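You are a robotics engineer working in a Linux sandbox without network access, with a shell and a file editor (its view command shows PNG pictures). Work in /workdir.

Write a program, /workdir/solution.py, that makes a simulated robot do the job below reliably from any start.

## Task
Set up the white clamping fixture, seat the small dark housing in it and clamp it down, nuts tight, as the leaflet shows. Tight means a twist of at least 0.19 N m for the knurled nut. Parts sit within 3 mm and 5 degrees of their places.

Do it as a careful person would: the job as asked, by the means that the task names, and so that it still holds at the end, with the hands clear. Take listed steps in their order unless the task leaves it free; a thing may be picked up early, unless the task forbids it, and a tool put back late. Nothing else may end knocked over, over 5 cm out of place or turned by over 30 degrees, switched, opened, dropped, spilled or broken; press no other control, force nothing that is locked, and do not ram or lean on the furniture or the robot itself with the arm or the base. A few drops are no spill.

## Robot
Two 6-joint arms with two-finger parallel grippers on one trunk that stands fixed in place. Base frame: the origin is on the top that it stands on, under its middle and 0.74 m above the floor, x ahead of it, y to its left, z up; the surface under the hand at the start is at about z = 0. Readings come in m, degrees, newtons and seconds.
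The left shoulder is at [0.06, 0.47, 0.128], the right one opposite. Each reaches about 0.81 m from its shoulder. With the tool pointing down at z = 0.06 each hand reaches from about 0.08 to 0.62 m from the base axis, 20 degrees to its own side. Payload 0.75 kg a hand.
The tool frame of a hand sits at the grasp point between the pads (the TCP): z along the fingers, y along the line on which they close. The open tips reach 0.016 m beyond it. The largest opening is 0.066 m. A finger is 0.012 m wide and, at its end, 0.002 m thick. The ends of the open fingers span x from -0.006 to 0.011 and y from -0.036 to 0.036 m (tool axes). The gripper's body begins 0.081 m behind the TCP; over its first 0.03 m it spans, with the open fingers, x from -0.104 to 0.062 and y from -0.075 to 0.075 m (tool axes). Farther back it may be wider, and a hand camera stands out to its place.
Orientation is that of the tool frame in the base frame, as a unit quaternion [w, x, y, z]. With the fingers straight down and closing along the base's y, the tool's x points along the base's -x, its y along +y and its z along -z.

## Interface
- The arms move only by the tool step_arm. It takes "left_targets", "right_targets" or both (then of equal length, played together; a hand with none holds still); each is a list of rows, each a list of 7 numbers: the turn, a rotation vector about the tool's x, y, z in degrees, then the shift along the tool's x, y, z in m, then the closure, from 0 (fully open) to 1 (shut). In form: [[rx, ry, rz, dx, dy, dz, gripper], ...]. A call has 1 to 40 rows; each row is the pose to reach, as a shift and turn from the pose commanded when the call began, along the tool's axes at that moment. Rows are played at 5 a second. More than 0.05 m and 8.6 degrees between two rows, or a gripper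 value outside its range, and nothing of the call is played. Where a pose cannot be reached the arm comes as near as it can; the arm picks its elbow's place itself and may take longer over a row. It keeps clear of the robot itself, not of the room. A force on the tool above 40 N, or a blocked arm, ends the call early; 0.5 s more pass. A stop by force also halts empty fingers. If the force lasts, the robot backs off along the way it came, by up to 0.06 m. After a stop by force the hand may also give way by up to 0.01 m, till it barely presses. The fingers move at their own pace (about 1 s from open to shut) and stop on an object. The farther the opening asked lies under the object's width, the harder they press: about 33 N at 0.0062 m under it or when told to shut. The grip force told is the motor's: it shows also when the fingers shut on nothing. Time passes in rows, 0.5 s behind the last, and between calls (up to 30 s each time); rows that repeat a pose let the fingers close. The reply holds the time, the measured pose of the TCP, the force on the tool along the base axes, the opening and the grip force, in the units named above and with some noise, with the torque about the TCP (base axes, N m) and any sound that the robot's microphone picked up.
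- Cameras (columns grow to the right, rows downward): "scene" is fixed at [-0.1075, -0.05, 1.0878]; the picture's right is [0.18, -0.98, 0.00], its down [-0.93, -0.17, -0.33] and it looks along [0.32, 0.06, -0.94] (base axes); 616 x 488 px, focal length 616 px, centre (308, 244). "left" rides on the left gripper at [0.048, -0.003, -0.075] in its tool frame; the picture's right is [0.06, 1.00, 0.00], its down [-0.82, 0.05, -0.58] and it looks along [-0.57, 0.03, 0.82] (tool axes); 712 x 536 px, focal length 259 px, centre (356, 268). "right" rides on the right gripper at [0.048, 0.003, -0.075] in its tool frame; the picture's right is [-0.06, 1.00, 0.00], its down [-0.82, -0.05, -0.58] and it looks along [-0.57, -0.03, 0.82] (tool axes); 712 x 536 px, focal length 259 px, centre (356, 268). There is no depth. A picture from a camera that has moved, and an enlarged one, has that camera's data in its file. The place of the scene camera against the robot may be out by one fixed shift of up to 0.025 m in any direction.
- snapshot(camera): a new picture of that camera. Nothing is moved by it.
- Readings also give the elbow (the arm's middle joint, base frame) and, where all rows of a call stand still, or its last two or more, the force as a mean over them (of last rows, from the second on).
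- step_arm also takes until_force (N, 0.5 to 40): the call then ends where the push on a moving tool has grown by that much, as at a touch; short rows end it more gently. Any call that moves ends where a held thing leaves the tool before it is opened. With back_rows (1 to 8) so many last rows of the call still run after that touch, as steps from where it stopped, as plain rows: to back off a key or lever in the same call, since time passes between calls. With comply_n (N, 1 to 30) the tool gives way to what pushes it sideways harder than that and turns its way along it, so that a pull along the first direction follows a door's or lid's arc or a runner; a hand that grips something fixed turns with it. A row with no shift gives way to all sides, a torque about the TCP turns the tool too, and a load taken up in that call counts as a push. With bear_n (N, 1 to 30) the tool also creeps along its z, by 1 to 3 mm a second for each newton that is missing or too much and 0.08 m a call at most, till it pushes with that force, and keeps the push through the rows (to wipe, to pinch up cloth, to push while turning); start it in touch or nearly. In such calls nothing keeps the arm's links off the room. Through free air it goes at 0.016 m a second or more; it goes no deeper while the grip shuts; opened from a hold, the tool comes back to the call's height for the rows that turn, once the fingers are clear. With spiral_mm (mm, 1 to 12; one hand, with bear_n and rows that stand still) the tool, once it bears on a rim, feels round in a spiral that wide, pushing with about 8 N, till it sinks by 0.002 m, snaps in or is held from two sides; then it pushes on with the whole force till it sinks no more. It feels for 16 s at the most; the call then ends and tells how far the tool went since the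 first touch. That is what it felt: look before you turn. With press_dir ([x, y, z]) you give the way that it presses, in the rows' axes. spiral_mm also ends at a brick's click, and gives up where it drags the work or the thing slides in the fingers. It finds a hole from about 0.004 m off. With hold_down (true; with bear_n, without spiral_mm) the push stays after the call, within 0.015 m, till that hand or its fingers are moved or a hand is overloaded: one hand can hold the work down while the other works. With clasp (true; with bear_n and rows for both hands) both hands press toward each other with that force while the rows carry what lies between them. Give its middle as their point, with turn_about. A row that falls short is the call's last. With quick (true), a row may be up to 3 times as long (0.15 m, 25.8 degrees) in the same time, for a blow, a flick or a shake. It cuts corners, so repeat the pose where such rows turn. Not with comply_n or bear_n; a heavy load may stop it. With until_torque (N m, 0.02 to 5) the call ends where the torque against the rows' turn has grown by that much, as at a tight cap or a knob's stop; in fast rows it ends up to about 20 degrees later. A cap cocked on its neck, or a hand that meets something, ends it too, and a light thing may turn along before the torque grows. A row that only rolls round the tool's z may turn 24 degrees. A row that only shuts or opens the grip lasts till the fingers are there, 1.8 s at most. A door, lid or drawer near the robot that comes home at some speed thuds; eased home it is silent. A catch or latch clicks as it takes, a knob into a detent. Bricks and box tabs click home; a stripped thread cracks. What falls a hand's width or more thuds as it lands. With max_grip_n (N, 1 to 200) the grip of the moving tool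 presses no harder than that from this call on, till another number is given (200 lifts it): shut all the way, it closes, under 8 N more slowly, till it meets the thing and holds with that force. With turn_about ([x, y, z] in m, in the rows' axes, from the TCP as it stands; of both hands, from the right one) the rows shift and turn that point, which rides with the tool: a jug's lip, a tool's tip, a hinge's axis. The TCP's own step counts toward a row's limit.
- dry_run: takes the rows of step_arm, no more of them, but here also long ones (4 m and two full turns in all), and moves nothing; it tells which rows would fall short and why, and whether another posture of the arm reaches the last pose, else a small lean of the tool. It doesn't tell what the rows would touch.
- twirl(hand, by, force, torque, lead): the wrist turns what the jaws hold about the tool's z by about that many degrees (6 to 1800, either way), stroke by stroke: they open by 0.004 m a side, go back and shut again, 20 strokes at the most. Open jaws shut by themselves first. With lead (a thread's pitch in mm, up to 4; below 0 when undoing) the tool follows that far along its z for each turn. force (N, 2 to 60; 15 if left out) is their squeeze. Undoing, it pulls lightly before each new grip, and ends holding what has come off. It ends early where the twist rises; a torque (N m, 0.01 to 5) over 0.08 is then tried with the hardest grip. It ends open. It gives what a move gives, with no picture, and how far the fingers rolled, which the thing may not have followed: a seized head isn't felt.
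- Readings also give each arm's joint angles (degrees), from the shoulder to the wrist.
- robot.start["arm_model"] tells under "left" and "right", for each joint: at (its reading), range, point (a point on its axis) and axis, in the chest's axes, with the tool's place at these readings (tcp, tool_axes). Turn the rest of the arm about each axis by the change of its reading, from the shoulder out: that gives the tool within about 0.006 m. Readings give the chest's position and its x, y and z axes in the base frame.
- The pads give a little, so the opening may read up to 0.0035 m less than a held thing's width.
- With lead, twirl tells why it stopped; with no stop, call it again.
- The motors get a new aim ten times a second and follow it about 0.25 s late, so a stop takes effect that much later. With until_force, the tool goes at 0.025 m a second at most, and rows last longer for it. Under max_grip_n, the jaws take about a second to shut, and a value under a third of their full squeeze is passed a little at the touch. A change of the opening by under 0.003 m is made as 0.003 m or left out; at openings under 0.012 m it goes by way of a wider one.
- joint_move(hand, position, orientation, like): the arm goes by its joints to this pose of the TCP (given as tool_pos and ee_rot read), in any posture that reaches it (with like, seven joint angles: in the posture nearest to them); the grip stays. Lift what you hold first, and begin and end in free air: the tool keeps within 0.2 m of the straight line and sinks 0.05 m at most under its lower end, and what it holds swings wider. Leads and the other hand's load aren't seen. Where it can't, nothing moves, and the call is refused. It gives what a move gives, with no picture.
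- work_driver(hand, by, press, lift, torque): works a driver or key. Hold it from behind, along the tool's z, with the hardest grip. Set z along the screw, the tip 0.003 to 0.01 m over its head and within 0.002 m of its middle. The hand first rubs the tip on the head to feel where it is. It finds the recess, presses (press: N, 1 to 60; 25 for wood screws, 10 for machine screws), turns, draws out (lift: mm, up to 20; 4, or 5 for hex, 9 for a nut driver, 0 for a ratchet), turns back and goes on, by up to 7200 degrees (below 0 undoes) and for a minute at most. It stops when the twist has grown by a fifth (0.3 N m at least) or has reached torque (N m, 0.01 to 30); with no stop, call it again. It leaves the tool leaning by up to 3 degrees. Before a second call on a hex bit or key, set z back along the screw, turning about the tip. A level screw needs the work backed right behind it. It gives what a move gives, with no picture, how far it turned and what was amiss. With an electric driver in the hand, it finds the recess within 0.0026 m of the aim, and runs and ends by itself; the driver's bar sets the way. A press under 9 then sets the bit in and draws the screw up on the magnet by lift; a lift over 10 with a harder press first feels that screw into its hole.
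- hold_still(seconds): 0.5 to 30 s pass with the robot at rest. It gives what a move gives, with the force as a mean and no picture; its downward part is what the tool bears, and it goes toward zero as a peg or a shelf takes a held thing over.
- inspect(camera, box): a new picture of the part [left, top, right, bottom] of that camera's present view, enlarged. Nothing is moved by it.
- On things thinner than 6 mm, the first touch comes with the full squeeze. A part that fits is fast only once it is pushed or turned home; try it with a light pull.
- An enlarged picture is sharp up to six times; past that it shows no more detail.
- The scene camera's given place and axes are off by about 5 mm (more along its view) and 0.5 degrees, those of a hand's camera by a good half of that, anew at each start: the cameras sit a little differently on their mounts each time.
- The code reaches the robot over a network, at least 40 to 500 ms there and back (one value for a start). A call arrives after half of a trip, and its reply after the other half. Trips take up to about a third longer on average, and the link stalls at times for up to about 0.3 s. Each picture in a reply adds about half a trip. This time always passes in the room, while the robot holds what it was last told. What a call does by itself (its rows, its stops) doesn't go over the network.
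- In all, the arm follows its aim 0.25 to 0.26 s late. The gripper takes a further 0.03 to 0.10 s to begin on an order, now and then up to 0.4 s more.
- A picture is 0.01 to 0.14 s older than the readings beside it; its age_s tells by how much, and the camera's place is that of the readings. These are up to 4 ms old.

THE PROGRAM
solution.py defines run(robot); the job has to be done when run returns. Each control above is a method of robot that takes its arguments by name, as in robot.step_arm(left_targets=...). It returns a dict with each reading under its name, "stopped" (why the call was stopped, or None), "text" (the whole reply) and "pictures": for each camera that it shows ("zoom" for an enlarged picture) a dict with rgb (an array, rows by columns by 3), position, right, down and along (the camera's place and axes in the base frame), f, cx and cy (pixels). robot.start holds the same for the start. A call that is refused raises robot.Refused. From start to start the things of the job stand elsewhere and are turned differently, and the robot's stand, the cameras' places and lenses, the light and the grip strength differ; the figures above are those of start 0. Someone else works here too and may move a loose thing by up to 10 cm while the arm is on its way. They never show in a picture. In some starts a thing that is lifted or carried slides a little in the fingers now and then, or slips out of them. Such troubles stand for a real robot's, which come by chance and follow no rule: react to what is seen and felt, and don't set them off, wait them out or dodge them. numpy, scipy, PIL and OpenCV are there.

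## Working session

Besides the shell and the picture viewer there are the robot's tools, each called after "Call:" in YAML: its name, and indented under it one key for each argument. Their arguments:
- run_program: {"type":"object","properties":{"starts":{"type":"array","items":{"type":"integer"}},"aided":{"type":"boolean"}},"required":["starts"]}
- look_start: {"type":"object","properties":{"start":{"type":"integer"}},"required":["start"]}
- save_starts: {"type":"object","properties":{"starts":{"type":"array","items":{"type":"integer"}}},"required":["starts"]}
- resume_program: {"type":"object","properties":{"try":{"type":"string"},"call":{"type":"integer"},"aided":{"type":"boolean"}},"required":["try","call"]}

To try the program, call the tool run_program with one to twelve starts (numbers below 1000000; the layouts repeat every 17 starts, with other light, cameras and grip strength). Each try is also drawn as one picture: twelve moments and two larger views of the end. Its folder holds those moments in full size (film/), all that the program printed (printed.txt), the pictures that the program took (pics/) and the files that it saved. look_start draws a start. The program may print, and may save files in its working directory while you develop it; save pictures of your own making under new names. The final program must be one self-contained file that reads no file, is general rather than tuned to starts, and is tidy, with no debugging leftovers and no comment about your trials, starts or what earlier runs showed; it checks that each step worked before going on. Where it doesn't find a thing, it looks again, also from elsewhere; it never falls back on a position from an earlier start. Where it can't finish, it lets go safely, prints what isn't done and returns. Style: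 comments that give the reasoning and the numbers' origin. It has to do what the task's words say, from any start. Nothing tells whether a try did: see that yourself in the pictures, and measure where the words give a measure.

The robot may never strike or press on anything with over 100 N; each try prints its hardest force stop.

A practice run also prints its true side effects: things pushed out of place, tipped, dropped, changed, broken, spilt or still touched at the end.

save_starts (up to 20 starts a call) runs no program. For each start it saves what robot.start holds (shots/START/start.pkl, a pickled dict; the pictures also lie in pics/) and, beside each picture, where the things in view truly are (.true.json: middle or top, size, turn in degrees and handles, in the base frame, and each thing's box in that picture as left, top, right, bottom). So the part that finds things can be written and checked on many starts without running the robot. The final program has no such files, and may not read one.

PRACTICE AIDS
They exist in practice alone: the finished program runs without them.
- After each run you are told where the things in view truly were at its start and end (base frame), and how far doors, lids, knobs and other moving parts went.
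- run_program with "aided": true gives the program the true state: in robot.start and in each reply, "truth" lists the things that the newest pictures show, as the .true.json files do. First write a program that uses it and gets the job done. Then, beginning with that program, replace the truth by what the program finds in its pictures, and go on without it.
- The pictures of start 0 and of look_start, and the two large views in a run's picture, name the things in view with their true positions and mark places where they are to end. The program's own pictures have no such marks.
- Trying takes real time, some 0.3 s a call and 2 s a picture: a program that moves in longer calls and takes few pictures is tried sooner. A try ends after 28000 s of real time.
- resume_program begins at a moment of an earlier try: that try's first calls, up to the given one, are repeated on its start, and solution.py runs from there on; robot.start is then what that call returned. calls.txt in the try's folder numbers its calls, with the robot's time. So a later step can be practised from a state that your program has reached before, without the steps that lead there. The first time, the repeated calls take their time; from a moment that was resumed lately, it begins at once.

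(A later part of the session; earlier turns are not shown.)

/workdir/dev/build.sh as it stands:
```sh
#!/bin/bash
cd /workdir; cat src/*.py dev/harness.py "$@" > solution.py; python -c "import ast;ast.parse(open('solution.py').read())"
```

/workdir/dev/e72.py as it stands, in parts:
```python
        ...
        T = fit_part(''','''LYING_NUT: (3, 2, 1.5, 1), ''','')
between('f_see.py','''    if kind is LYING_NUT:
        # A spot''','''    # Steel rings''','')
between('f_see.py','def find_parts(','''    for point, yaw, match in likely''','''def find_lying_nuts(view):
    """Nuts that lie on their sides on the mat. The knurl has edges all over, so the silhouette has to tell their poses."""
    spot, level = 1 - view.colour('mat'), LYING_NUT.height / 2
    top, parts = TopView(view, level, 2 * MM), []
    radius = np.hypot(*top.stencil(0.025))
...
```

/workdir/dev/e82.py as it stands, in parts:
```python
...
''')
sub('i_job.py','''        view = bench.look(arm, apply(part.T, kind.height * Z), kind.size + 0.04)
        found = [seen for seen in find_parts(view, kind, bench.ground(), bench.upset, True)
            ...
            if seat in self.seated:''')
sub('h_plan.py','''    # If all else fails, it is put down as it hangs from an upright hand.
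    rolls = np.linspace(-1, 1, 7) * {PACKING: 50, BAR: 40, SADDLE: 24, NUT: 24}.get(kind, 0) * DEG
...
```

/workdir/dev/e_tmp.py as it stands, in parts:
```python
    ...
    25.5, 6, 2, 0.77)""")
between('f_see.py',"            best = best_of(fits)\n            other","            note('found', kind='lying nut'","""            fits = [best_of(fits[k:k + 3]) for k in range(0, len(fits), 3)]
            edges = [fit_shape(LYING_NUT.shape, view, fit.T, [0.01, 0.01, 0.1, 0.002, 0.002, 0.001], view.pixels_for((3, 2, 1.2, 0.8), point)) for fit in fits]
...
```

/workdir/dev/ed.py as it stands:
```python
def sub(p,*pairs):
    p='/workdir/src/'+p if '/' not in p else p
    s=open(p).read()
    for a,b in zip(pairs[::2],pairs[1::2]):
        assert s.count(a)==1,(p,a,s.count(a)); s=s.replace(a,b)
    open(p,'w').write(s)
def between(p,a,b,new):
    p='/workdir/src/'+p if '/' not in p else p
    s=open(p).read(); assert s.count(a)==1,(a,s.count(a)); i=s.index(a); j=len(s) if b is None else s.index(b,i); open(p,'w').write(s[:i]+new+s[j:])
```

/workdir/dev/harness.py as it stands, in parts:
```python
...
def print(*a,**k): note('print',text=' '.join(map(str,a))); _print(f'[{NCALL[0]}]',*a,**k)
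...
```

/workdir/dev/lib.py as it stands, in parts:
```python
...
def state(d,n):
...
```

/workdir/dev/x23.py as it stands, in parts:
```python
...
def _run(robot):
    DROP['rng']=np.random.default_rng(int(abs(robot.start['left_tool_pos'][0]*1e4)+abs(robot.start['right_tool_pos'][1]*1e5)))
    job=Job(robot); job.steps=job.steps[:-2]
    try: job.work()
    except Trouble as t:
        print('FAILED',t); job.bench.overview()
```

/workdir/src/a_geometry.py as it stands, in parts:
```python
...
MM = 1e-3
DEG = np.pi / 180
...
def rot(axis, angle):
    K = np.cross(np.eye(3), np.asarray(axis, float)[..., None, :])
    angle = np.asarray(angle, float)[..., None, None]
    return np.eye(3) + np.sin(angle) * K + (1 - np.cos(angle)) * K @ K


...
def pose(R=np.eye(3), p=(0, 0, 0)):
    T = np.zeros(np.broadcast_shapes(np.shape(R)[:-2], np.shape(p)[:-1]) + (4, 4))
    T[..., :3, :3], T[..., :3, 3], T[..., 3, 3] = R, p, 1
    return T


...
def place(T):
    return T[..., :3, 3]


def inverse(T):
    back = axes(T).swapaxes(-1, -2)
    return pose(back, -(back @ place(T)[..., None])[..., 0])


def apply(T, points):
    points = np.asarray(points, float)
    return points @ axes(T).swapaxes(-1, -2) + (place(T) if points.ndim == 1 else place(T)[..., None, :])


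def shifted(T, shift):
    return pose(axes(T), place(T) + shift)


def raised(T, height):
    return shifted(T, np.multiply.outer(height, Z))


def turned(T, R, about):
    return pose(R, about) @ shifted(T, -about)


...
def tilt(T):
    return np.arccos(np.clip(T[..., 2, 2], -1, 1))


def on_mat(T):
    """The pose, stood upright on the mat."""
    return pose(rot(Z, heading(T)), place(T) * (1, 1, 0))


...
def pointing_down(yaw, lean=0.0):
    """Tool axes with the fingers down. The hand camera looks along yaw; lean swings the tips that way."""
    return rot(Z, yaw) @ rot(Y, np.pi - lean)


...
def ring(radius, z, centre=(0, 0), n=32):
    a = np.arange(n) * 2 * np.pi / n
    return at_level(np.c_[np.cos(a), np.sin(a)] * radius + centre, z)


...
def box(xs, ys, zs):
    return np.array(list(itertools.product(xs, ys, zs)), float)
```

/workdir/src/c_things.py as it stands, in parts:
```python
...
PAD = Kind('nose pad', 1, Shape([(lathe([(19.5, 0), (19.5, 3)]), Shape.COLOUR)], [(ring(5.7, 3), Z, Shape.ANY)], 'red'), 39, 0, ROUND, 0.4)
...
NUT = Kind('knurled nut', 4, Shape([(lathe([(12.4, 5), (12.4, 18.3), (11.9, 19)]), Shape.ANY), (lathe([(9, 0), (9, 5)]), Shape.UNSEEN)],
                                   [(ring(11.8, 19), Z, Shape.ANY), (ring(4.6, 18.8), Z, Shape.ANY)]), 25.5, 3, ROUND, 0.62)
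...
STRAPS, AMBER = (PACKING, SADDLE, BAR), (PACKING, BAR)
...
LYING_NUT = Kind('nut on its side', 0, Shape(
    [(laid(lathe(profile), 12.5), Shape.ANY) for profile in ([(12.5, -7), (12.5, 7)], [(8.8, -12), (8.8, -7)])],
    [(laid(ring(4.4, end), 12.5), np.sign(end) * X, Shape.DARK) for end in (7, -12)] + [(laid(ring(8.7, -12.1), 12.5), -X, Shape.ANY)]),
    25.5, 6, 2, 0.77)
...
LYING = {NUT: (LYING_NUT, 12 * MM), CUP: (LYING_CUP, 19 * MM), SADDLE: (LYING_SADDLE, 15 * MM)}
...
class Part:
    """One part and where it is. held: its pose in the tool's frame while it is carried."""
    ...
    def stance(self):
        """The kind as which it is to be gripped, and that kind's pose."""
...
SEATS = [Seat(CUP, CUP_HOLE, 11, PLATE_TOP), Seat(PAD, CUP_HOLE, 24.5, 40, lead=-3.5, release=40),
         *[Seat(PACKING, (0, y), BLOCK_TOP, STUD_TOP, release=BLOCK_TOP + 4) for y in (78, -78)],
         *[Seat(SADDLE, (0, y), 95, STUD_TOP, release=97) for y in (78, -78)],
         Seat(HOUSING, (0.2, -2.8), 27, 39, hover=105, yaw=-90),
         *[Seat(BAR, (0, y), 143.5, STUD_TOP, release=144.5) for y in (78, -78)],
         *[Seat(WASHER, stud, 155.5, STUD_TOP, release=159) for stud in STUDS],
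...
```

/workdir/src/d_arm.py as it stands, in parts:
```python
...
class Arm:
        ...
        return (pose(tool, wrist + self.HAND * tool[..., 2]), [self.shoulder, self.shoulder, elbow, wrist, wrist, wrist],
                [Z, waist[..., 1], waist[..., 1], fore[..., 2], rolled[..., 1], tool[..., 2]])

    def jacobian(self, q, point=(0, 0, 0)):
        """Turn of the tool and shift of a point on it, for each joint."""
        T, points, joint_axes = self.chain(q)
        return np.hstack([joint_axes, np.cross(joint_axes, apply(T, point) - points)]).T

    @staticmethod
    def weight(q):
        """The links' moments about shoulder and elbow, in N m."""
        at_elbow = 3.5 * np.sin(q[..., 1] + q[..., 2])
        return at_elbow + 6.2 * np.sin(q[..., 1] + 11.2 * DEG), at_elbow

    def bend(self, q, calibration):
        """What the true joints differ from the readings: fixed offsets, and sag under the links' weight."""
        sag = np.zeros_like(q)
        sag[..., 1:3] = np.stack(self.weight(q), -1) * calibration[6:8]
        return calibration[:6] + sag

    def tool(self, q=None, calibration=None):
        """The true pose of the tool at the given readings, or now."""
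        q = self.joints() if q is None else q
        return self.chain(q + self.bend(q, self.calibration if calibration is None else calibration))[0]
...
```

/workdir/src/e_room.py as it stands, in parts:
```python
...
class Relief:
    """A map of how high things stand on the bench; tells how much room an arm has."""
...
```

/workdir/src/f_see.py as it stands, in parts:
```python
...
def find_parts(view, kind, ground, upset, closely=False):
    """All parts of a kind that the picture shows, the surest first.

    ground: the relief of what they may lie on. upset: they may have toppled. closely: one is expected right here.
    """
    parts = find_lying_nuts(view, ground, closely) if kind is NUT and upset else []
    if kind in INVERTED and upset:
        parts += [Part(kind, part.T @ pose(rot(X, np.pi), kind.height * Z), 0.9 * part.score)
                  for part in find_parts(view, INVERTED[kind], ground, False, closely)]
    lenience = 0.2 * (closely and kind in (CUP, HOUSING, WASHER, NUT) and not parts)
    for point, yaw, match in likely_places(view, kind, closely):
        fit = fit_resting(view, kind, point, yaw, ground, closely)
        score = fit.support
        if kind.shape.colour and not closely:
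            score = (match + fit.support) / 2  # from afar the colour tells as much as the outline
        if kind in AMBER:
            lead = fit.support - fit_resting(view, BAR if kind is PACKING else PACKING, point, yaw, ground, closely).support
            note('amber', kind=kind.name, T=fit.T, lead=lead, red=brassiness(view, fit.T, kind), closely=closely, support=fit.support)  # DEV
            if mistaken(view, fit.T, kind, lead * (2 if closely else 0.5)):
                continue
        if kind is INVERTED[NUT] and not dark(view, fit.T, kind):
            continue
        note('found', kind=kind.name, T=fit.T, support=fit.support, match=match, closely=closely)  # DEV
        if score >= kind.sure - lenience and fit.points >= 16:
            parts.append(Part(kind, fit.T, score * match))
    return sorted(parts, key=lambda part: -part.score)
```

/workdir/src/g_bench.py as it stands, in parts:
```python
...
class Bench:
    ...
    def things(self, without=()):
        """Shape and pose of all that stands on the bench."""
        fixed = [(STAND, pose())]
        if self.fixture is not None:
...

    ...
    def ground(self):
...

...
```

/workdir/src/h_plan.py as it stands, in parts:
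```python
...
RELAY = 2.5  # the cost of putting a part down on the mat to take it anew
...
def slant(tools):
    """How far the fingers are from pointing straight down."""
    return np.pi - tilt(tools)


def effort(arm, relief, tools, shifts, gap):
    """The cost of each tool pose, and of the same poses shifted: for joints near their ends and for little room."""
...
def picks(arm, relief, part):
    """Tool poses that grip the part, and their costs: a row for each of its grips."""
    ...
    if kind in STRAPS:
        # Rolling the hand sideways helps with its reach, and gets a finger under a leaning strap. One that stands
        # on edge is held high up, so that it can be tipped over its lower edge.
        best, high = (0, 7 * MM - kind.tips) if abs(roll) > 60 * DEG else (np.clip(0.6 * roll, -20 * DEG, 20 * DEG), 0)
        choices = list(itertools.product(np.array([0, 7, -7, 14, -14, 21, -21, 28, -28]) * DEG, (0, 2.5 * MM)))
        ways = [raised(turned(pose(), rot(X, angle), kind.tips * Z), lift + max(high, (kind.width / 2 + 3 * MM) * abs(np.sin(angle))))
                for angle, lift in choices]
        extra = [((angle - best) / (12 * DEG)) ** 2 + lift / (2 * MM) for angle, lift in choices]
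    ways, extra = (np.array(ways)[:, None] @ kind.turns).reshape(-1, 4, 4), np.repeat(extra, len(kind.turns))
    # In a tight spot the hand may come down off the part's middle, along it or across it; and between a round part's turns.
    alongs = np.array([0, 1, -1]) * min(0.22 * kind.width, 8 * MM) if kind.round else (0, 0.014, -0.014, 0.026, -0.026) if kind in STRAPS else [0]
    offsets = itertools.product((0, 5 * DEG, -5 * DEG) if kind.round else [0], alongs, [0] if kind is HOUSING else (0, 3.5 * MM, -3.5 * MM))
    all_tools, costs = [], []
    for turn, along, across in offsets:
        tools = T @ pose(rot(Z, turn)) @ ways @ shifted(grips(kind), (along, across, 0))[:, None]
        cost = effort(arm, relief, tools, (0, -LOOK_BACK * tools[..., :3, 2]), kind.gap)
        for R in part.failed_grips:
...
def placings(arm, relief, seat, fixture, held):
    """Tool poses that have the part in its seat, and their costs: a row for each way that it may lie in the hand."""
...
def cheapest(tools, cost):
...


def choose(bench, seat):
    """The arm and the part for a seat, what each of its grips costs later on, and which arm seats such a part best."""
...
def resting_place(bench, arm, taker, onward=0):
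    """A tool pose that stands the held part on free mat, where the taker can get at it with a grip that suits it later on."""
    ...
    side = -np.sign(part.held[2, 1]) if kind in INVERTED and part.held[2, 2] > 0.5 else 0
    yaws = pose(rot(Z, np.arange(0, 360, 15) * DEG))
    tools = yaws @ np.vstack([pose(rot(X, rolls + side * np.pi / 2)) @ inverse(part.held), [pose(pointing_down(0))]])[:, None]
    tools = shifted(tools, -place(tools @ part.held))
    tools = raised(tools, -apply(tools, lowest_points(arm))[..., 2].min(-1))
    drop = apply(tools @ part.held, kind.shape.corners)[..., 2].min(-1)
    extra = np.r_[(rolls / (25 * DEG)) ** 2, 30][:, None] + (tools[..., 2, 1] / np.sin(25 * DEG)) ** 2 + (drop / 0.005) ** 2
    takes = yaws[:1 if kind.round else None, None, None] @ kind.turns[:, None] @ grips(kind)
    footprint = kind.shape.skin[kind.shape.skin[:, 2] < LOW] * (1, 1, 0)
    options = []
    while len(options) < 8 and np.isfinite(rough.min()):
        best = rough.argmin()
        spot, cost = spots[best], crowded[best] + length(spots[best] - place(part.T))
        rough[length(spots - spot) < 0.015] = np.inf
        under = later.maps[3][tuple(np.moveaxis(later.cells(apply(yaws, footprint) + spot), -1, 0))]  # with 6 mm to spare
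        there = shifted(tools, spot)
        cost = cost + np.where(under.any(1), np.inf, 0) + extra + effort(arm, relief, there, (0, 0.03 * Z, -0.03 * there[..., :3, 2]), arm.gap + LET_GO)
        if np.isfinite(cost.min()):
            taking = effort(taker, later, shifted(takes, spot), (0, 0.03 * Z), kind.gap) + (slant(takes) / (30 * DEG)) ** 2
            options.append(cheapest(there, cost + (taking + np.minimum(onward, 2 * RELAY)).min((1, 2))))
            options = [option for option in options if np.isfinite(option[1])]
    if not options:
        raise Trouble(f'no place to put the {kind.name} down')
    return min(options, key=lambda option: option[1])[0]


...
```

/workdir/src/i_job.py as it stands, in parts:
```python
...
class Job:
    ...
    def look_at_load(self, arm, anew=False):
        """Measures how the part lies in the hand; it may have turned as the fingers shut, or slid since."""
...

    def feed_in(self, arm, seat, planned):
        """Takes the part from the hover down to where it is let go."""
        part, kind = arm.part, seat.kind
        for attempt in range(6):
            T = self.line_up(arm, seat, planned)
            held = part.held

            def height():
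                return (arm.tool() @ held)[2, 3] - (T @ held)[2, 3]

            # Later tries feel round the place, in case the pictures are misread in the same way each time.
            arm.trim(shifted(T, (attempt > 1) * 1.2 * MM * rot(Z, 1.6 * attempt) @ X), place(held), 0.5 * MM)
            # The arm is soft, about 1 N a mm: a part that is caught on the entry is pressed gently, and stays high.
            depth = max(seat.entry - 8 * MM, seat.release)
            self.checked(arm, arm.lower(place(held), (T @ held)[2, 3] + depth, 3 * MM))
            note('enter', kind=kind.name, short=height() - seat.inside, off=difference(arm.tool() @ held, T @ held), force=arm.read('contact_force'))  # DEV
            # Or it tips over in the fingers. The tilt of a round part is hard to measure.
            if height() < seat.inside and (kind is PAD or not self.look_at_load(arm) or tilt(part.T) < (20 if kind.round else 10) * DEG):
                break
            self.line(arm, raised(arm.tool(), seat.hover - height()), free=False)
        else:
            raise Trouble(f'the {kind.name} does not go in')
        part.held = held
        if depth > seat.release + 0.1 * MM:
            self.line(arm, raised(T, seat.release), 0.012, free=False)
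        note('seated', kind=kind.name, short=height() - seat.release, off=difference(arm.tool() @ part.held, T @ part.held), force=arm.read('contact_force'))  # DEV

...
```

```bash
cd /workdir; cat src/e_room.py; grep -n "^def " -A3 src/a_geometry.py | grep -v '^--' | sed -n 1,110p; cat dev/t78.py dev/t76.py
```

```text
# ---------------------------------------------------------------- room to move

def hand_points(gap):
    """Points on the hand's lower surfaces (tool frame), close enough that no stud slips between them."""
    def face(xs, ys, z, spacing=7):
        return box(*[np.linspace(a, b, 1 + int(np.ceil((b - a) / spacing))) for a, b in (xs, ys)], [z])

    body = [face((-20, 33), (-76, 76), -73),  # the fingers' rail, and its sides
            *[face((x, x), (-76, 76), z) for x in (-20, 33) for z in (-88, -102)], *[face((-20, 33), (y, y), -102) for y in (-76, 76)],
            face((33, 63), (-8, 8), -75), face((63, 63), (-8, 8), -96),  # the hand camera
            face((-110, -27), (-24, 24), -103), face((-110, -110), (-24, 24), -143, 16),  # the box on the other side
            ring(36, -140, n=8), ring(40, -200, n=8)]  # the wrist
    finger = [face((-1.5 - 0.24 * up, 8.5 + 0.24 * up), (0, 1.5 + 0.29 * up), 16 - up, 9) for up in (0, 5, 12, 22, 35, 50)]
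    finger = np.vstack(finger + [face((-20, 28.5), (3, 28), -46, 9)]) + (0, gap / MM / 2, 0)
    return np.vstack(body + [finger, finger * (1, -1, 1)]) * MM


class Relief:
    """A map of how high things stand on the bench; tells how much room an arm has."""
    CELL = 2 * MM
    CORNER = np.array([-0.2, -0.8])
    SIZE = (500, 800)
    MARGINS = np.array([0, 2, 4, 6, 10, 16]) * MM

    def __init__(self, things):
        top = np.zeros(self.SIZE, np.float32)
        for shape, T in things:
            for (corners, _), faces in zip(shape.solids, shape.faces):
                corners, planes = apply(T, corners), faces @ inverse(T)
                cells = self.cells(corners)
                first, last = cells.min(0), cells.max(0) + 1
                inside = np.zeros(last - first, np.uint8)
                cv2.fillConvexPoly(inside, cv2.convexHull((cells - first)[:, ::-1].astype(np.int32)), 1)
                under = np.argwhere(inside) + first
                roofs = planes[planes[:, 2] > 0.1]
                heights = (-((self.CORNER + under * self.CELL) @ roofs[:, :2].T + roofs[:, 3]) / roofs[:, 2]).min(1)
                np.maximum.at(top, tuple(under.T), np.minimum(heights, corners[:, 2].max()))
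        self.maps = [cv2.dilate(top, cv2.getStructuringElement(cv2.MORPH_ELLIPSE, (1 + 2 * round(margin / self.CELL),) * 2))
                     for margin in self.MARGINS]

    @classmethod
    def cells(cls, points):
        return np.clip(np.rint((points[..., :2] - cls.CORNER) / cls.CELL).astype(int), 0, np.array(cls.SIZE) - 1)

    def height(self, point):
        return float(self.maps[0][tuple(self.cells(point))])

    def room(self, arm, q, gap, load=None):
        """For each posture, how far the arm and its load stay from everything (16 mm at most); -1 mm if they touch.

        The fingertips need room only to their sides: they are meant to come down to what a part lies on.
        """
        T, (shoulder, _, elbow, wrist, *_), _ = arm.chain(q + arm.bend(q, arm.calibration))
        own = hand_points(gap)
        upright = np.clip((0.01 - own[:, 2]) / 0.03, 0, 1)
        # Upper arm and forearm are some 60 mm thick; their undersides are what could touch.
        share = np.linspace(0, 1, 16)[:, None]
        links = np.concatenate([(shoulder + share * (elbow - shoulder)[:, None])[:, 8:],
                                elbow[:, None] + share * (wrist - elbow)[:, None]], 1)
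        across = 0.022 * unit(np.cross(Z, wrist - shoulder))[:, None]
        points = [apply(T, own)] + [links + k * across - 0.035 * Z for k in (-1, 0, 1)]
        points = np.concatenate(points + ([apply(T, load)] if load is not None else []), 1)
        upright = np.r_[upright, np.ones(points.shape[1] - len(own))]
        rows, columns = np.moveaxis(self.cells(points), -1, 0)
        cells, heights = rows * self.SIZE[1] + columns, points[..., 2] + (1 - upright) * 1.5 * MM
        room, clear = np.full(len(q), -MM), np.flatnonzero(~arm.guarded(q, own[::3]))
        for margin, top in zip(self.MARGINS, self.maps):
            clear = clear[(heights[clear] - margin * upright >= top.take(cells[clear])).all(1)]
            room[clear] = margin
        return room

    def route(self, arm, end):
        """A joint path to these readings: straight up, across and straight down, no higher than it has to be."""
        start = arm.joints()
        A, B = arm.tool(start), arm.tool(end)
        load = None if arm.part is None else apply(arm.part.held, arm.part.kind.shape.skin)
        gap = max(arm.gap, (1 - arm.closure) * arm.OPENING)
        wanted = self.room(arm, np.array([start, end]), gap, load)
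        best, lowest = None, min(A[2, 3], B[2, 3])
        if apart(A, B) > 0.1:
            lowest = max(lowest, 0.085)  # over any small part that the pictures have missed
        for pull, rise in itertools.product((1, 0.8, 0.6), np.arange(0, 0.36, 0.03)):
            level = lowest + rise
            up, down = (np.vstack([q, arm.straight(raised(T, level - T[2, 3]), T)]) if level > T[2, 3] else q[None]
                        for q, T in ((start, A), (end, B)))
            middle = arm.tool((up[-1] + down[-1]) / 2)
            middle = arm.within(arm.solve(shifted(middle, (pull - 1) * (place(middle) - arm.shoulder) * (1, 1, 0))))
            across = np.vstack([arm.swing(up[-1], middle), arm.swing(middle, down[-1])])
            path = np.vstack([up, across, down[::-1]])
            # Near its two ends the path can't have more room than the ends themselves have.
            tips = place(arm.tool(path))
            need = np.minimum(self.MARGINS[-1], np.minimum(*[room + 0.25 * np.maximum(length((tips - place(T))[:, :2]) - 0.01, 0)
                                                           for room, T in zip(wanted, (A, B))]))
            lack = (need - self.room(arm, path, gap, load)).max()
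            if best is None or lack < best[0]:
                best = lack, path, self.room(arm, path, gap, load).min()
            if lack <= 3 * MM:
                break
        if best[2] < min(wanted.min(), 2 * MM):
            raise Trouble('no free way for the arm')
        return best[1]
26:def length(v):
27-    return np.linalg.norm(v, axis=-1)
28-
29-
30:def unit(v):
31-    return np.asarray(v, float) / np.maximum(length(v), 1e-12)[..., None]
32-
33-
34:def wrap(angle, period=2 * np.pi):
35-    return (angle + period / 2) % period - period / 2
36-
37-
38:def rot(axis, angle):
39-    K = np.cross(np.eye(3), np.asarray(axis, float)[..., None, :])
40-    angle = np.asarray(angle, float)[..., None, None]
41-    return np.eye(3) + np.sin(angle) * K + (1 - np.cos(angle)) * K @ K
44:def rotvec(R):
45-    if R.ndim > 2:
46-        return np.array([rotvec(one) for one in R]).reshape(*R.shape[:-1])
47-    skew = np.array([R[2, 1] - R[1, 2], R[0, 2] - R[2, 0], R[1, 0] - R[0, 1]]) / 2
54:def from_quaternion(q):
55-    return rot(unit(q[1:]), 2 * np.arctan2(length(q[1:]), q[0]))
56-
57-
58:def to_quaternion(R):
59-    v = rotvec(R)
60-    return [float(np.cos(length(v) / 2)), *map(float, unit(v) * np.sin(length(v) / 2))]
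61-
63:def pose(R=np.eye(3), p=(0, 0, 0)):
64-    T = np.zeros(np.broadcast_shapes(np.shape(R)[:-2], np.shape(p)[:-1]) + (4, 4))
65-    T[..., :3, :3], T[..., :3, 3], T[..., 3, 3] = R, p, 1
66-    return T
69:def axes(T):
70-    return T[..., :3, :3]
71-
72-
73:def place(T):
74-    return T[..., :3, 3]
75-
76-
77:def inverse(T):
78-    back = axes(T).swapaxes(-1, -2)
79-    return pose(back, -(back @ place(T)[..., None])[..., 0])
80-
82:def apply(T, points):
83-    points = np.asarray(points, float)
84-    return points @ axes(T).swapaxes(-1, -2) + (place(T) if points.ndim == 1 else place(T)[..., None, :])
85-
87:def shifted(T, shift):
88-    return pose(axes(T), place(T) + shift)
89-
90-
91:def raised(T, height):
92-    return shifted(T, np.multiply.outer(height, Z))
93-
94-
95:def turned(T, R, about):
96-    return pose(R, about) @ shifted(T, -about)
97-
98-
99:def difference(A, B):
100-    """Turn and shift, in the outer frame's axes, that lead from pose B to pose A."""
101-    return np.concatenate([rotvec(axes(A) @ axes(B).swapaxes(-1, -2)), place(A) - place(B)], -1)
102-
104:def nudged(T, change):
105-    turn = change[..., :3]
106-    return pose(rot(unit(turn), length(turn)) @ axes(T), place(T) + change[..., 3:])
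107-
109:def heading(T):
110-    return np.arctan2(T[..., 1, 0], T[..., 0, 0])
111-
112-
113:def tilt(T):
114-    return np.arccos(np.clip(T[..., 2, 2], -1, 1))
115-
116-
117:def on_mat(T):
118-    """The pose, stood upright on the mat."""
119-    return pose(rot(Z, heading(T)), place(T) * (1, 1, 0))
120-
122:def apart(A, B):
123-    """Distance of two poses as seen from above."""
124-    return length(place(A)[..., :2] - place(B)[..., :2])
125-
127:def pointing_down(yaw, lean=0.0):
128-    """Tool axes with the fingers down. The hand camera looks along yaw; lean swings the tips that way."""
129-    return rot(Z, yaw) @ rot(Y, np.pi - lean)
130-
132:def pointing(direction, yaw):
133-    """Tool axes with the fingers along a direction, reached from pointing down by the shortest turn."""
134-    return rot(unit(np.cross(-Z, direction)), np.arccos(-unit(direction)[2])) @ pointing_down(yaw)
135-
137:def at_level(outline, z):
138-    return np.c_[outline, np.full(len(outline), z)]
139-
140-
141:def ring(radius, z, centre=(0, 0), n=32):
142-    a = np.arange(n) * 2 * np.pi / n
143-    return at_level(np.c_[np.cos(a), np.sin(a)] * radius + centre, z)
144-
146:def rounded_box(half_x, half_y, radius, z, centre=(0, 0)):
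147-    a = (np.arange(4)[:, None] + np.linspace(0, 1, 4)).ravel() * np.pi / 2
148-    corners = np.repeat([(1, 1), (-1, 1), (-1, -1), (1, -1)], 4, axis=0) * (half_x - radius, half_y - radius)
149-    return at_level(corners + radius * np.c_[np.cos(a), np.sin(a)] + centre, z)
152:def slab(half_x, half_y, radius, zs, centre=(0, 0)):
153-    return np.vstack([rounded_box(half_x, half_y, radius, z, centre) for z in zs])
154-
155-
156:def lathe(profile, centre=(0, 0), n=32):
157-    return np.vstack([ring(r, z, centre, n) for r, z in profile])
from lib import *
# where the loose nuts truly are, whenever that changes; and what was found
d,a,b=sys.argv[1],int(sys.argv[2]),int(sys.argv[3]); seen=[]; n=0
for name,k,r in load(d):
    n=r.get('n',n)
    if not a<=n<=b: continue
    for t in r.get('truth',[]) or []:
        if 'nut' in t['name'] and t['centre'][2]<.16 and not any(length(np.array(t['centre'])-s)<0.006 for s in seen[-4:]):
            seen.append(np.array(t['centre'])); print(n,'TRUE',t['centre'],t['yaw'],t['tilt'])
    if name=='note:print': print(n,k['text'][:90])
    if name=='note:pick': print(n,' pick',np.round(place(k['after'])*1000),round(tilt(k['after'])/DEG))
    if name=='note:grip': print(n,' grip',k['kind'],round(k['gap']*1000,1),'slant',round(slant(k['got'])/DEG))
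    if name=='note:plan': print(n,' plan',k['side'],round(k['cost'],1),round(k['relay'],1))
    if name=='note:found' and 'f' in sys.argv[4:] and k['support']>(.77 if 'lying' in k['kind'] else .62): print(n,'  found',k['kind'],np.round(place(k['T'])*1000),round(k['support'],2),round(float(k['match']),2))
from lib import *
from multiprocessing import Pool
d,n,kind=sys.argv[1],int(sys.argv[2]),{k.name.split()[-1]:k for k in KINDS}[sys.argv[3]]
job=state(d,n); B=job.bench; B.loose=B.spare(HOUSING)
rel=Relief(B.things()); low=B.ground()
def one(xy):
    p=apply(B.fixture,np.r_[xy,0]*MM); rim=ring(kind.width/2,0,n=12)*[1,1,0]+p
    hs=[low.height(r) for r in rim]+[low.height(p)]
    if max(hs)-min(hs)>.003 or max(hs)>.025 or any(length((p-place(q.T))[:2])<kind.width/2+(.027 if q.kind is CUP else .022) for q in B.placed+B.loose if q.kind in (CUP,HOUSING)): return '#'
    part=Part(kind,pose(p=p+max(hs)*Z)); c=min(picks(arm,rel,part)[1].min() for arm in B.arms)
    return 'X' if not np.isfinite(c) else str(int(min(c,9)))
ys=range(150,-240,-13); xs=range(130,-120,-13)
t=time.time()
with Pool(2) as P: R=P.map(one,[(x,y) for x in xs for y in ys],4)
for i,x in enumerate(xs): print('%4d'%x,' '.join(R[i*len(ys):(i+1)*len(ys)]))
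print(time.time()-t)
```

```bash
cd /workdir/dev; for s in 1020 1024 1023; do echo == $s; grep -v '^$' ../runs/034_start$s/printed.txt | tail -22 | cut -c1-150; ls ../runs/034_start$s | grep state | sed 's/state_//;s/.pz//' | sort -n | tr '\n' ' '; done
```

```text
== 1020
[264] Trying again: the vee saddle slipped out of the hand (the held thing left the tool).
[332] DROP vee saddle [0.22  0.059 0.022]
[332] Trying again: the vee saddle slipped out of the hand (the held thing left the tool).
[406] DROP clamp bar [ 0.45  -0.335  0.129]
[406] Trying again: the clamp bar slipped out of the hand (the held thing left the tool).
[452] DROP clamp bar [ 0.203 -0.164  0.235]
[452] Trying again: the clamp bar slipped out of the hand (the held thing left the tool).
[528] DROP thick washer [ 0.229 -0.02   0.097]
[528] Trying again: the thick washer slipped out of the hand (the held thing left the tool).
[570] DROP thick washer [0.138 0.001 0.13 ]
[570] Trying again: the thick washer slipped out of the hand (the held thing left the tool).
[643] Trying again: the thick washer has turned in the fingers.
[730] DROP knurled nut [ 0.226 -0.234  0.183]
[730] Trying again: the knurled nut slipped out of the hand (the held thing left the tool).
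[766] Trying again: no free way for the arm.
[779] DROP knurled nut [ 0.402 -0.062  0.243]
[779] Trying again: the knurled nut slipped out of the hand (the held thing left the tool).
[891] DROP knurled nut [ 0.123 -0.313  0.068]
[891] Trying again: the knurled nut slipped out of the hand (the held thing left the tool).
[903] Trying again: no way to bring a knurled nut to its place.
[903] Trying again: no way to bring a knurled nut to its place.
[913] FAILED no way to bring a knurled nut to its place
0 41 103 170 213 253 317 367 394 442 517 560 629 677 720 766 832 881 == 1024
[87] DROP nose pad [0.221 0.087 0.023]
[87] Trying again: the nose pad slipped out of the hand (the held thing left the tool).
[308] DROP clamp bar [ 0.258 -0.163  0.175]
[308] Trying again: the clamp bar slipped out of the hand (the held thing left the tool).
[345] Trying again: the clamp bar slipped out of the hand (stopped in row 3 (right hand): the held thing left the tool; the commanded pose is now the 
[360] Trying again: the clamp bar is not where it was seen.
[687] DROP knurled nut [0.169 0.062 0.088]
[687] Trying again: the knurled nut slipped out of the hand (the held thing left the tool).
[699] Trying again: no way to bring a knurled nut to its place.
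[712] Trying again: no way to bring a knurled nut to its place.
[743] FAILED no way to bring a knurled nut to its place
0 43 71 123 147 187 208 247 271 296 401 426 452 501 543 568 611 673 == 1023
[54] DROP locating cup [0.213 0.121 0.222]
[54] Trying again: the locating cup slipped out of the hand (the held thing left the tool).
[108] Trying again: the locating cup slipped out of the hand (stopped in row 6 (right hand): the held thing left the tool; the commanded pose is now t
[158] DROP nose pad [0.343 0.108 0.086]
[158] Trying again: the nose pad slipped out of the hand (the held thing left the tool).
[230] DROP packing piece [0.348 0.134 0.208]
[230] Trying again: the packing piece slipped out of the hand (the held thing left the tool).
[417] DROP clamp bar [0.176 0.108 0.07 ]
[417] Trying again: the clamp bar slipped out of the hand (the held thing left the tool).
[491] Trying again: the thick washer has turned in the fingers.
[567] DROP thick washer [0.435 0.292 0.153]
[567] Trying again: the thick washer slipped out of the hand (the held thing left the tool).
[665] DROP thick washer [0.37  0.079 0.144]
[665] Trying again: the thick washer slipped out of the hand (the held thing left the tool).
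[734] DROP knurled nut [ 0.247 -0.234  0.141]
[734] Trying again: the knurled nut slipped out of the hand (the held thing left the tool).
[869] DROP knurled nut [ 0.21  -0.067  0.14 ]
[869] Trying again: the knurled nut slipped out of the hand (the held thing left the tool).
[941] DROP knurled nut [ 0.139 -0.296  0.028]
[941] Trying again: the knurled nut slipped out of the hand (the held thing left the tool).
[1103] Trying again: no grip of the knurled nut suits its place.
[1155] Trying again: the knurled nut slipped out of the hand (stopped in row 3 (right hand): the held thing left the tool; the commanded pose is now t
0 41 145 218 269 311 338 378 405 455 478 557 604 649 722 854 928 996 
```

```bash
cd /workdir/dev; cat > e90.py <<'EOF'
from ed import *
sub('h_plan.py','''    ways, extra = (np.array(ways)[:, None] @ kind.turns)''','''    if kind is LYING_NUT:
        # The hand may roll round its axis; and it may come askew or at its ends, as the nut turns square to the pads.
        choices = list(itertools.product(np.array(ROLLS) * DEG, np.array(TURNS) * DEG))
        ways = [raised(turned(pose(), rot(Z, turn) @ rot(X, angle), kind.height / 2 * Z), 8 * MM * abs(np.sin(angle))) for angle, turn in choices]
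        extra = [(angle / (12 * DEG)) ** 2 + 8 * abs(np.sin(2 * turn)) for angle, turn in choices]
    ways, extra = (np.array(ways)[:, None] @ kind.turns)''')
EOF
python e90.py; cat > t83.py <<'EOF'
from lib import *
from multiprocessing import Pool
d,n=sys.argv[1],int(sys.argv[2])
job=state(d,n); B=job.bench; B.loose=[]
rel=Relief(B.things()); low=B.ground()
def one(a):
    global ROLLS,TURNS
    x,y,yaw,ROLLS,TURNS=a
    p=np.array([x,y,0])*MM; rim=ring(.013,0,n=12)*[1,1,0]+p
    if max(rel.height(r) for r in rim)>0.002: return np.nan
    part=Part(NUT,pose(rot(Z,yaw*DEG),p) @ pose(np.c_[Y, Z, X], (-LYING[NUT][1], 0, .0125)))
    return min(picks(arm,rel,part)[1].min() for arm in B.arms)
rng=np.random.default_rng(0)
pts=[(rng.uniform(-30,450),rng.uniform(-450,450),rng.uniform(0,360)) for _ in range(300)]
for R,T in (([0],[0]),([0,15,-15,30,-30],[0]),([0],[0,90,30,-30,60,-60]),([0,15,-15,30,-30],[0,90]),([0,15,-15,30,-30],[0,90,30,-30,60,-60])):
    t=time.time()
    with Pool(2) as P: c=np.array(P.map(one,[(*p,R,T) for p in pts],4))
    ok=~np.isnan(c); print(R,T,'n',ok.sum(),'inf',np.isinf(c).sum(),'median',np.median(c[ok]).round(1),round(time.time()-t))
    print('   ',[(round(p[0]),round(p[1])) for p,k in zip(pts,c) if np.isinf(k)][:45])
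EOF
python t83.py 034_start1020 881; python t78.py 034_start1020 891 913; python t78.py 034_start1024 687 743
```

```text
891 DROP knurled nut [ 0.123 -0.313  0.068]
891 Trying again: the knurled nut slipped out of the hand (the held thing left the tool).
903 Trying again: no way to bring a knurled nut to its place.
903 Trying again: no way to bring a knurled nut to its place.
913 FAILED no way to bring a knurled nut to its place
687 TRUE [0.059, 0.167, 0.012] -161.0 90
687 DROP knurled nut [0.169 0.062 0.088]
687 Trying again: the knurled nut slipped out of the hand (the held thing left the tool).
699 Trying again: no way to bring a knurled nut to its place.
712 Trying again: no way to bring a knurled nut to its place.
743 FAILED no way to bring a knurled nut to its placemultiprocessing.pool.RemoteTraceback: 
"""
Traceback (most recent call last):
  File "/workdir/dev/t83.py", line 12, in one
    return min(picks(arm,rel,part)[1].min() for arm in B.arms)
  File "/workdir/dev/t83.py", line 12, in <genexpr>
    return min(picks(arm,rel,part)[1].min() for arm in B.arms)
               ~~~~~^^^^^^^^^^^^^^
  File "/workdir/src/h_plan.py", line 70, in picks
    choices = list(itertools.product(np.array(ROLLS) * DEG, np.array(TURNS) * DEG))
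                                              ^^^^^
NameError: name 'ROLLS' is not defined. Did you mean: 'BOLTS'?
"""

The above exception was the direct cause of the following exception:

Traceback (most recent call last):
  File "/workdir/dev/t83.py", line 17, in <module>
    with Pool(2) as P: c=np.array(P.map(one,[(*p,R,T) for p in pts],4))
                                  ~~~~~^^^^^^^^^^^^^^^^^^^^^^^^^^^^^^^
NameError: name 'ROLLS' is not defined
```

```bash
cd /workdir/dev; sed -i 's/    global ROLLS,TURNS/    import lib/; s/x,y,yaw,ROLLS,TURNS=a/x,y,yaw,lib.ROLLS,lib.TURNS=a/' t83.py; time python t83.py 034_start1020 881
```

```text
[0] [0] n 203 inf 46 median 12.4 4
    [(-22, 282), (54, 327), (10, 299), (85, 339), (21, 116), (2, 307), (430, -118), (-25, -121), (-1, -107), (160, 369), (60, 155), (389, -25), (15, 71), (31, 204), (61, 327), (-18, -303), (349, 51), (5, -228), (43, 81), (36, -169), (403, -142), (65, 123), (2, 246), (314, -14), (43, -271), (11, 74), (-27, 199), (27, -66), (141, 374), (59, -232), (-25, -187), (172, 416), (-17, 149), (30, 105), (58, 254), (29, 313), (89, 245), (-23, -349), (422, -133), (10, 142), (181, 446), (-22, -116), (406, -87), (189, -409), (-30, 119)]
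[0, 15, -15, 30, -30] [0] n 203 inf 12 median 10.6 12
    [(85, 339), (-25, -121), (389, -25), (11, 74), (27, -66), (141, 374), (-17, 149), (30, 105), (-23, -349), (181, 446), (-22, -116), (-30, 119)]
[0] [0, 90, 30, -30, 60, -60] n 203 inf 18 median 12.4 14
    [(-22, 282), (430, -118), (-25, -121), (-1, -107), (-18, -303), (403, -142), (-27, 199), (141, 374), (-25, -187), (172, 416), (-17, 149), (-23, -349), (422, -133), (181, 446), (-22, -116), (406, -87), (-30, 119), (-18, 142)]
[0, 15, -15, 30, -30] [0, 90] n 203 inf 6 median 10.6 20
    [(-25, -121), (141, 374), (-23, -349), (181, 446), (-22, -116), (-30, 119)]
[0, 15, -15, 30, -30] [0, 90, 30, -30, 60, -60] n 203 inf 5 median 10.6 57
    [(-25, -121), (-23, -349), (181, 446), (-22, -116), (-30, 119)]
real	1m50.257s
user	3m11.388s
sys	0m9.413s
```

```bash
cd /workdir/dev; cat > e91.py <<'EOF'
from ed import *
between('h_plan.py','''    if kind is LYING_NUT:
''','''    ways, extra = (np.array(ways)[:, None] @ kind.turns)''','''    if kind is LYING_NUT:
        # The hand may roll round its axis. Taken by its ends, it can only be carried to a better place.
        choices = list(itertools.product(np.array([0, 15, -15, 30, -30]) * DEG, (0, np.pi / 2)))
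        ways = [raised(turned(pose(), rot(Z, turn) @ rot(X, angle), kind.height / 2 * Z), 8 * MM * abs(np.sin(angle)))
                for angle, turn in choices]
        extra = [(angle / (12 * DEG)) ** 2 for angle, _ in choices]
''')
sub('h_plan.py','''    footprint = kind.shape.skin''','''    # One that is left on its side has to lie so that the taker can lean over its top.
    lying = (tilt(tools @ part.held) > 60 * DEG) & (kind in LYING)
    top = np.arctan2(*(tools @ part.held)[lying][:, 1::-1, 2].T)
    over_top = pose(pointing_down(top[:, None] + (0, np.pi), np.array([-40, 40]) * DEG), 0.018 * Z)
    footprint = kind.shape.skin''','''            options.append(cheapest(there, cost + (taking + np.minimum(onward, 2 * RELAY)).min((1, 2))))
''','''            cost = cost + (taking + np.minimum(onward, 2 * RELAY)).min((1, 2))
            cost[lying] += np.minimum(effort(taker, later, shifted(over_top, spot), (0, 0.03 * Z), kind.gap).min(-1), 20)
            options.append(cheapest(there, cost))
''')
sub('f_see.py','''        parts += [Part(kind, part.T @ pose(rot(X, np.pi), kind.height * Z), 0.9 * part.score)
''','''        # A nut on its head fits an upright one's rings too. From close by, the ring of its collar settles that.
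        parts += [Part(kind, part.T @ pose(rot(X, np.pi), kind.height * Z), (2 if closely and kind is NUT else 0.9) * part.score)
''')
sub('i_job.py','''            # Or it tips over in the fingers. The tilt of a round part is hard to measure.
            if height() < seat.inside and (kind is PAD or not self.look_at_load(arm) or tilt(part.T) < (20 if kind.round else 10) * DEG):
                break
''','''            if height() < seat.inside and (kind is PAD or not self.look_at_load(arm) or not self.tipped(part, (T @ held)[2, 3] + seat.entry)):
                break
''','''    def feed_in(self, arm, seat, planned):''','''    @staticmethod
    def tipped(part, entry):
        """Whether a part has caught on its entry, at this level, and has tipped or slid in the fingers instead of going in."""
        if part.kind in STRAPS and apply(part.T, box((-29, 29), [0], [0]) * MM)[:, 2].max() > entry - 3 * MM:
            return True
        return tilt(part.T) > (20 if part.kind.round else 10) * DEG  # the tilt of a round part is hard to measure

    def feed_in(self, arm, seat, planned):''')
EOF
cat ed.py; python e91.py; sed -n 66,78p ../src/h_plan.py
cat > t84.py <<'EOF'
from lib import *
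from multiprocessing import Pool
d,n=sys.argv[1],int(sys.argv[2])
job=state(d,n); B=job.bench; B.loose=[]
rel=Relief(B.things()); seat=[s for s in SEATS if s not in job.seated][0]
def one(a):
    x,y,yaw,inv=a
    p=np.array([x,y,0])*MM; rim=ring(.013,0,n=12)*[1,1,0]+p
    if max(rel.height(r) for r in rim)>0.002: return None
    part=Part(NUT,pose(rot(X,np.pi),p+.019*Z) if inv else pose(rot(Z,yaw*DEG),p) @ pose(np.c_[Y, Z, X], (-LYING[NUT][1], 0, .0125)))
    B.loose=[part]; B.mistaken=[]; out=[]; t=time.time()
    try:
        for _ in range(7):
            arm,part,onward,seater,later=choose(B,seat)
            tools,cost=picks(arm,Relief(B.things(without=[part])),part); T,c=cheapest(tools,cost+onward[:,None])
            held=inverse(T)@part.T; held=held@pose(rot(Z,np.arctan2(held[1,1],held[1,0]))); arm.part,part.held=part,held
            out.append(f'{arm.side[0]}{slant(T)/DEG:.0f}')
            P,c=cheapest(*placings(arm,Relief(B.things()),seat,B.fixture,held[None]))
            if c<=later.min()+RELAY+.5: arm.part=None; return (round(x),round(y),inv,'OK',out,round(time.time()-t))
            R=resting_place(B,arm,seater,later); part.T=R@held; arm.part=part.held=None
            out.append(f'>{slant(R)/DEG:.0f}/t{tilt(part.T)/DEG:.0f}')
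            if tilt(part.T)<60*DEG: part.T=on_mat(part.T)
            elif tilt(part.T)<135*DEG:
                k,S=part.stance(); S=on_mat(S); part.T=S@pose(np.c_[Y, Z, X], (-LYING[NUT][1], 0, .0125))
            part.handed_over_by=None if seater is arm else arm
        return (round(x),round(y),inv,'LOOP',out)
    except Trouble as e:
        for arm in B.arms: arm.part=None
        return (round(x),round(y),inv,str(e),out)
rng=np.random.default_rng(0)
pts=[(rng.uniform(-30,450),rng.uniform(-450,450),rng.uniform(0,360),rng.random()<.25) for _ in range(int(sys.argv[3]))]
with Pool(2) as P: R=[r for r in P.map(one,pts,1) if r]
print(len(R),collections.Counter((r[3],len(r[4])//2) for r in R),'time',np.mean([r[-1] for r in R if r[3]=='OK']))
for r in R:
    if r[3]!='OK' or len(r[4])>5: print(r)
EOF
time python t84.py 034_start1023 928 120
```

```text
def sub(p,*pairs):
    p='/workdir/src/'+p if '/' not in p else p
    s=open(p).read()
    for a,b in zip(pairs[::2],pairs[1::2]):
        assert s.count(a)==1,(p,a,s.count(a)); s=s.replace(a,b)
    open(p,'w').write(s)
def between(p,a,b,new):
    p='/workdir/src/'+p if '/' not in p else p
    s=open(p).read(); assert s.count(a)==1,(a,s.count(a)); i=s.index(a); j=len(s) if b is None else s.index(b,i); open(p,'w').write(s[:i]+new+s[j:])
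                for angle, lift in choices]
        extra = [((angle - best) / (12 * DEG)) ** 2 + lift / (2 * MM) for angle, lift in choices]
    if kind is LYING_NUT:
        # The hand may roll round its axis. Taken by its ends, it can only be carried to a better place.
        choices = list(itertools.product(np.array([0, 15, -15, 30, -30]) * DEG, (0, np.pi / 2)))
        ways = [raised(turned(pose(), rot(Z, turn) @ rot(X, angle), kind.height / 2 * Z), 8 * MM * abs(np.sin(angle)))
                for angle, turn in choices]
        extra = [(angle / (12 * DEG)) ** 2 for angle, _ in choices]
    ways, extra = (np.array(ways)[:, None] @ kind.turns).reshape(-1, 4, 4), np.repeat(extra, len(kind.turns))
    # In a tight spot the hand may come down off the part's middle, along it or across it; and between a round part's turns.
    alongs = np.array([0, 1, -1]) * min(0.22 * kind.width, 8 * MM) if kind.round else (0, 0.014, -0.014, 0.026, -0.026) if kind in STRAPS else [0]
    offsets = itertools.product((0, 5 * DEG, -5 * DEG) if kind.round else [0], alongs, [0] if kind is HOUSING else (0, 3.5 * MM, -3.5 * MM))
    all_tools, costs = [], []
82 Counter({('OK', 1): 41, ('OK', 2): 39, ('no way to bring a knurled nut to its place', 0): 2}) time 3.875
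(-16, -338, False, 'no way to bring a knurled nut to its place', [])
(-23, 327, False, 'no way to bring a knurled nut to its place', [])
real	2m39.729s
user	4m50.244s
sys	0m4.239s
```

```bash
cd /workdir; sed -e 's/p={CUP.*/p=1/' -e 's/job.steps=job.steps\[:-2\]/job.steps=job.steps[:1]+job.steps[-6:-2]/' dev/x23.py > dev/x24.py; tail -12 dev/x24.py; dev/build.sh dev/x24.py
```

```text
        if r.random()<p: DROP['rows']=int(r.integers(0,9) if r.random()<.7 else r.integers(9,22))
def _feed2(self,*a): DROP['rows']=None; return _feed(self,*a)
Job.pick,Job.feed_in=_pick2,_feed2
Job.screw_on=lambda self,seat:self.fill(seat)
_persist=Job.persist
Job.persist=lambda self,step,*a,tries=4:_persist(self,step,*a,tries=tries)
def _run(robot):
    DROP['rng']=np.random.default_rng(int(abs(robot.start['left_tool_pos'][0]*1e4)+abs(robot.start['right_tool_pos'][1]*1e5)))
    job=Job(robot); job.steps=job.steps[:1]+job.steps[-6:-2]
    try: job.work()
    except Trouble as t:
        print('FAILED',t); job.bench.overview()
```

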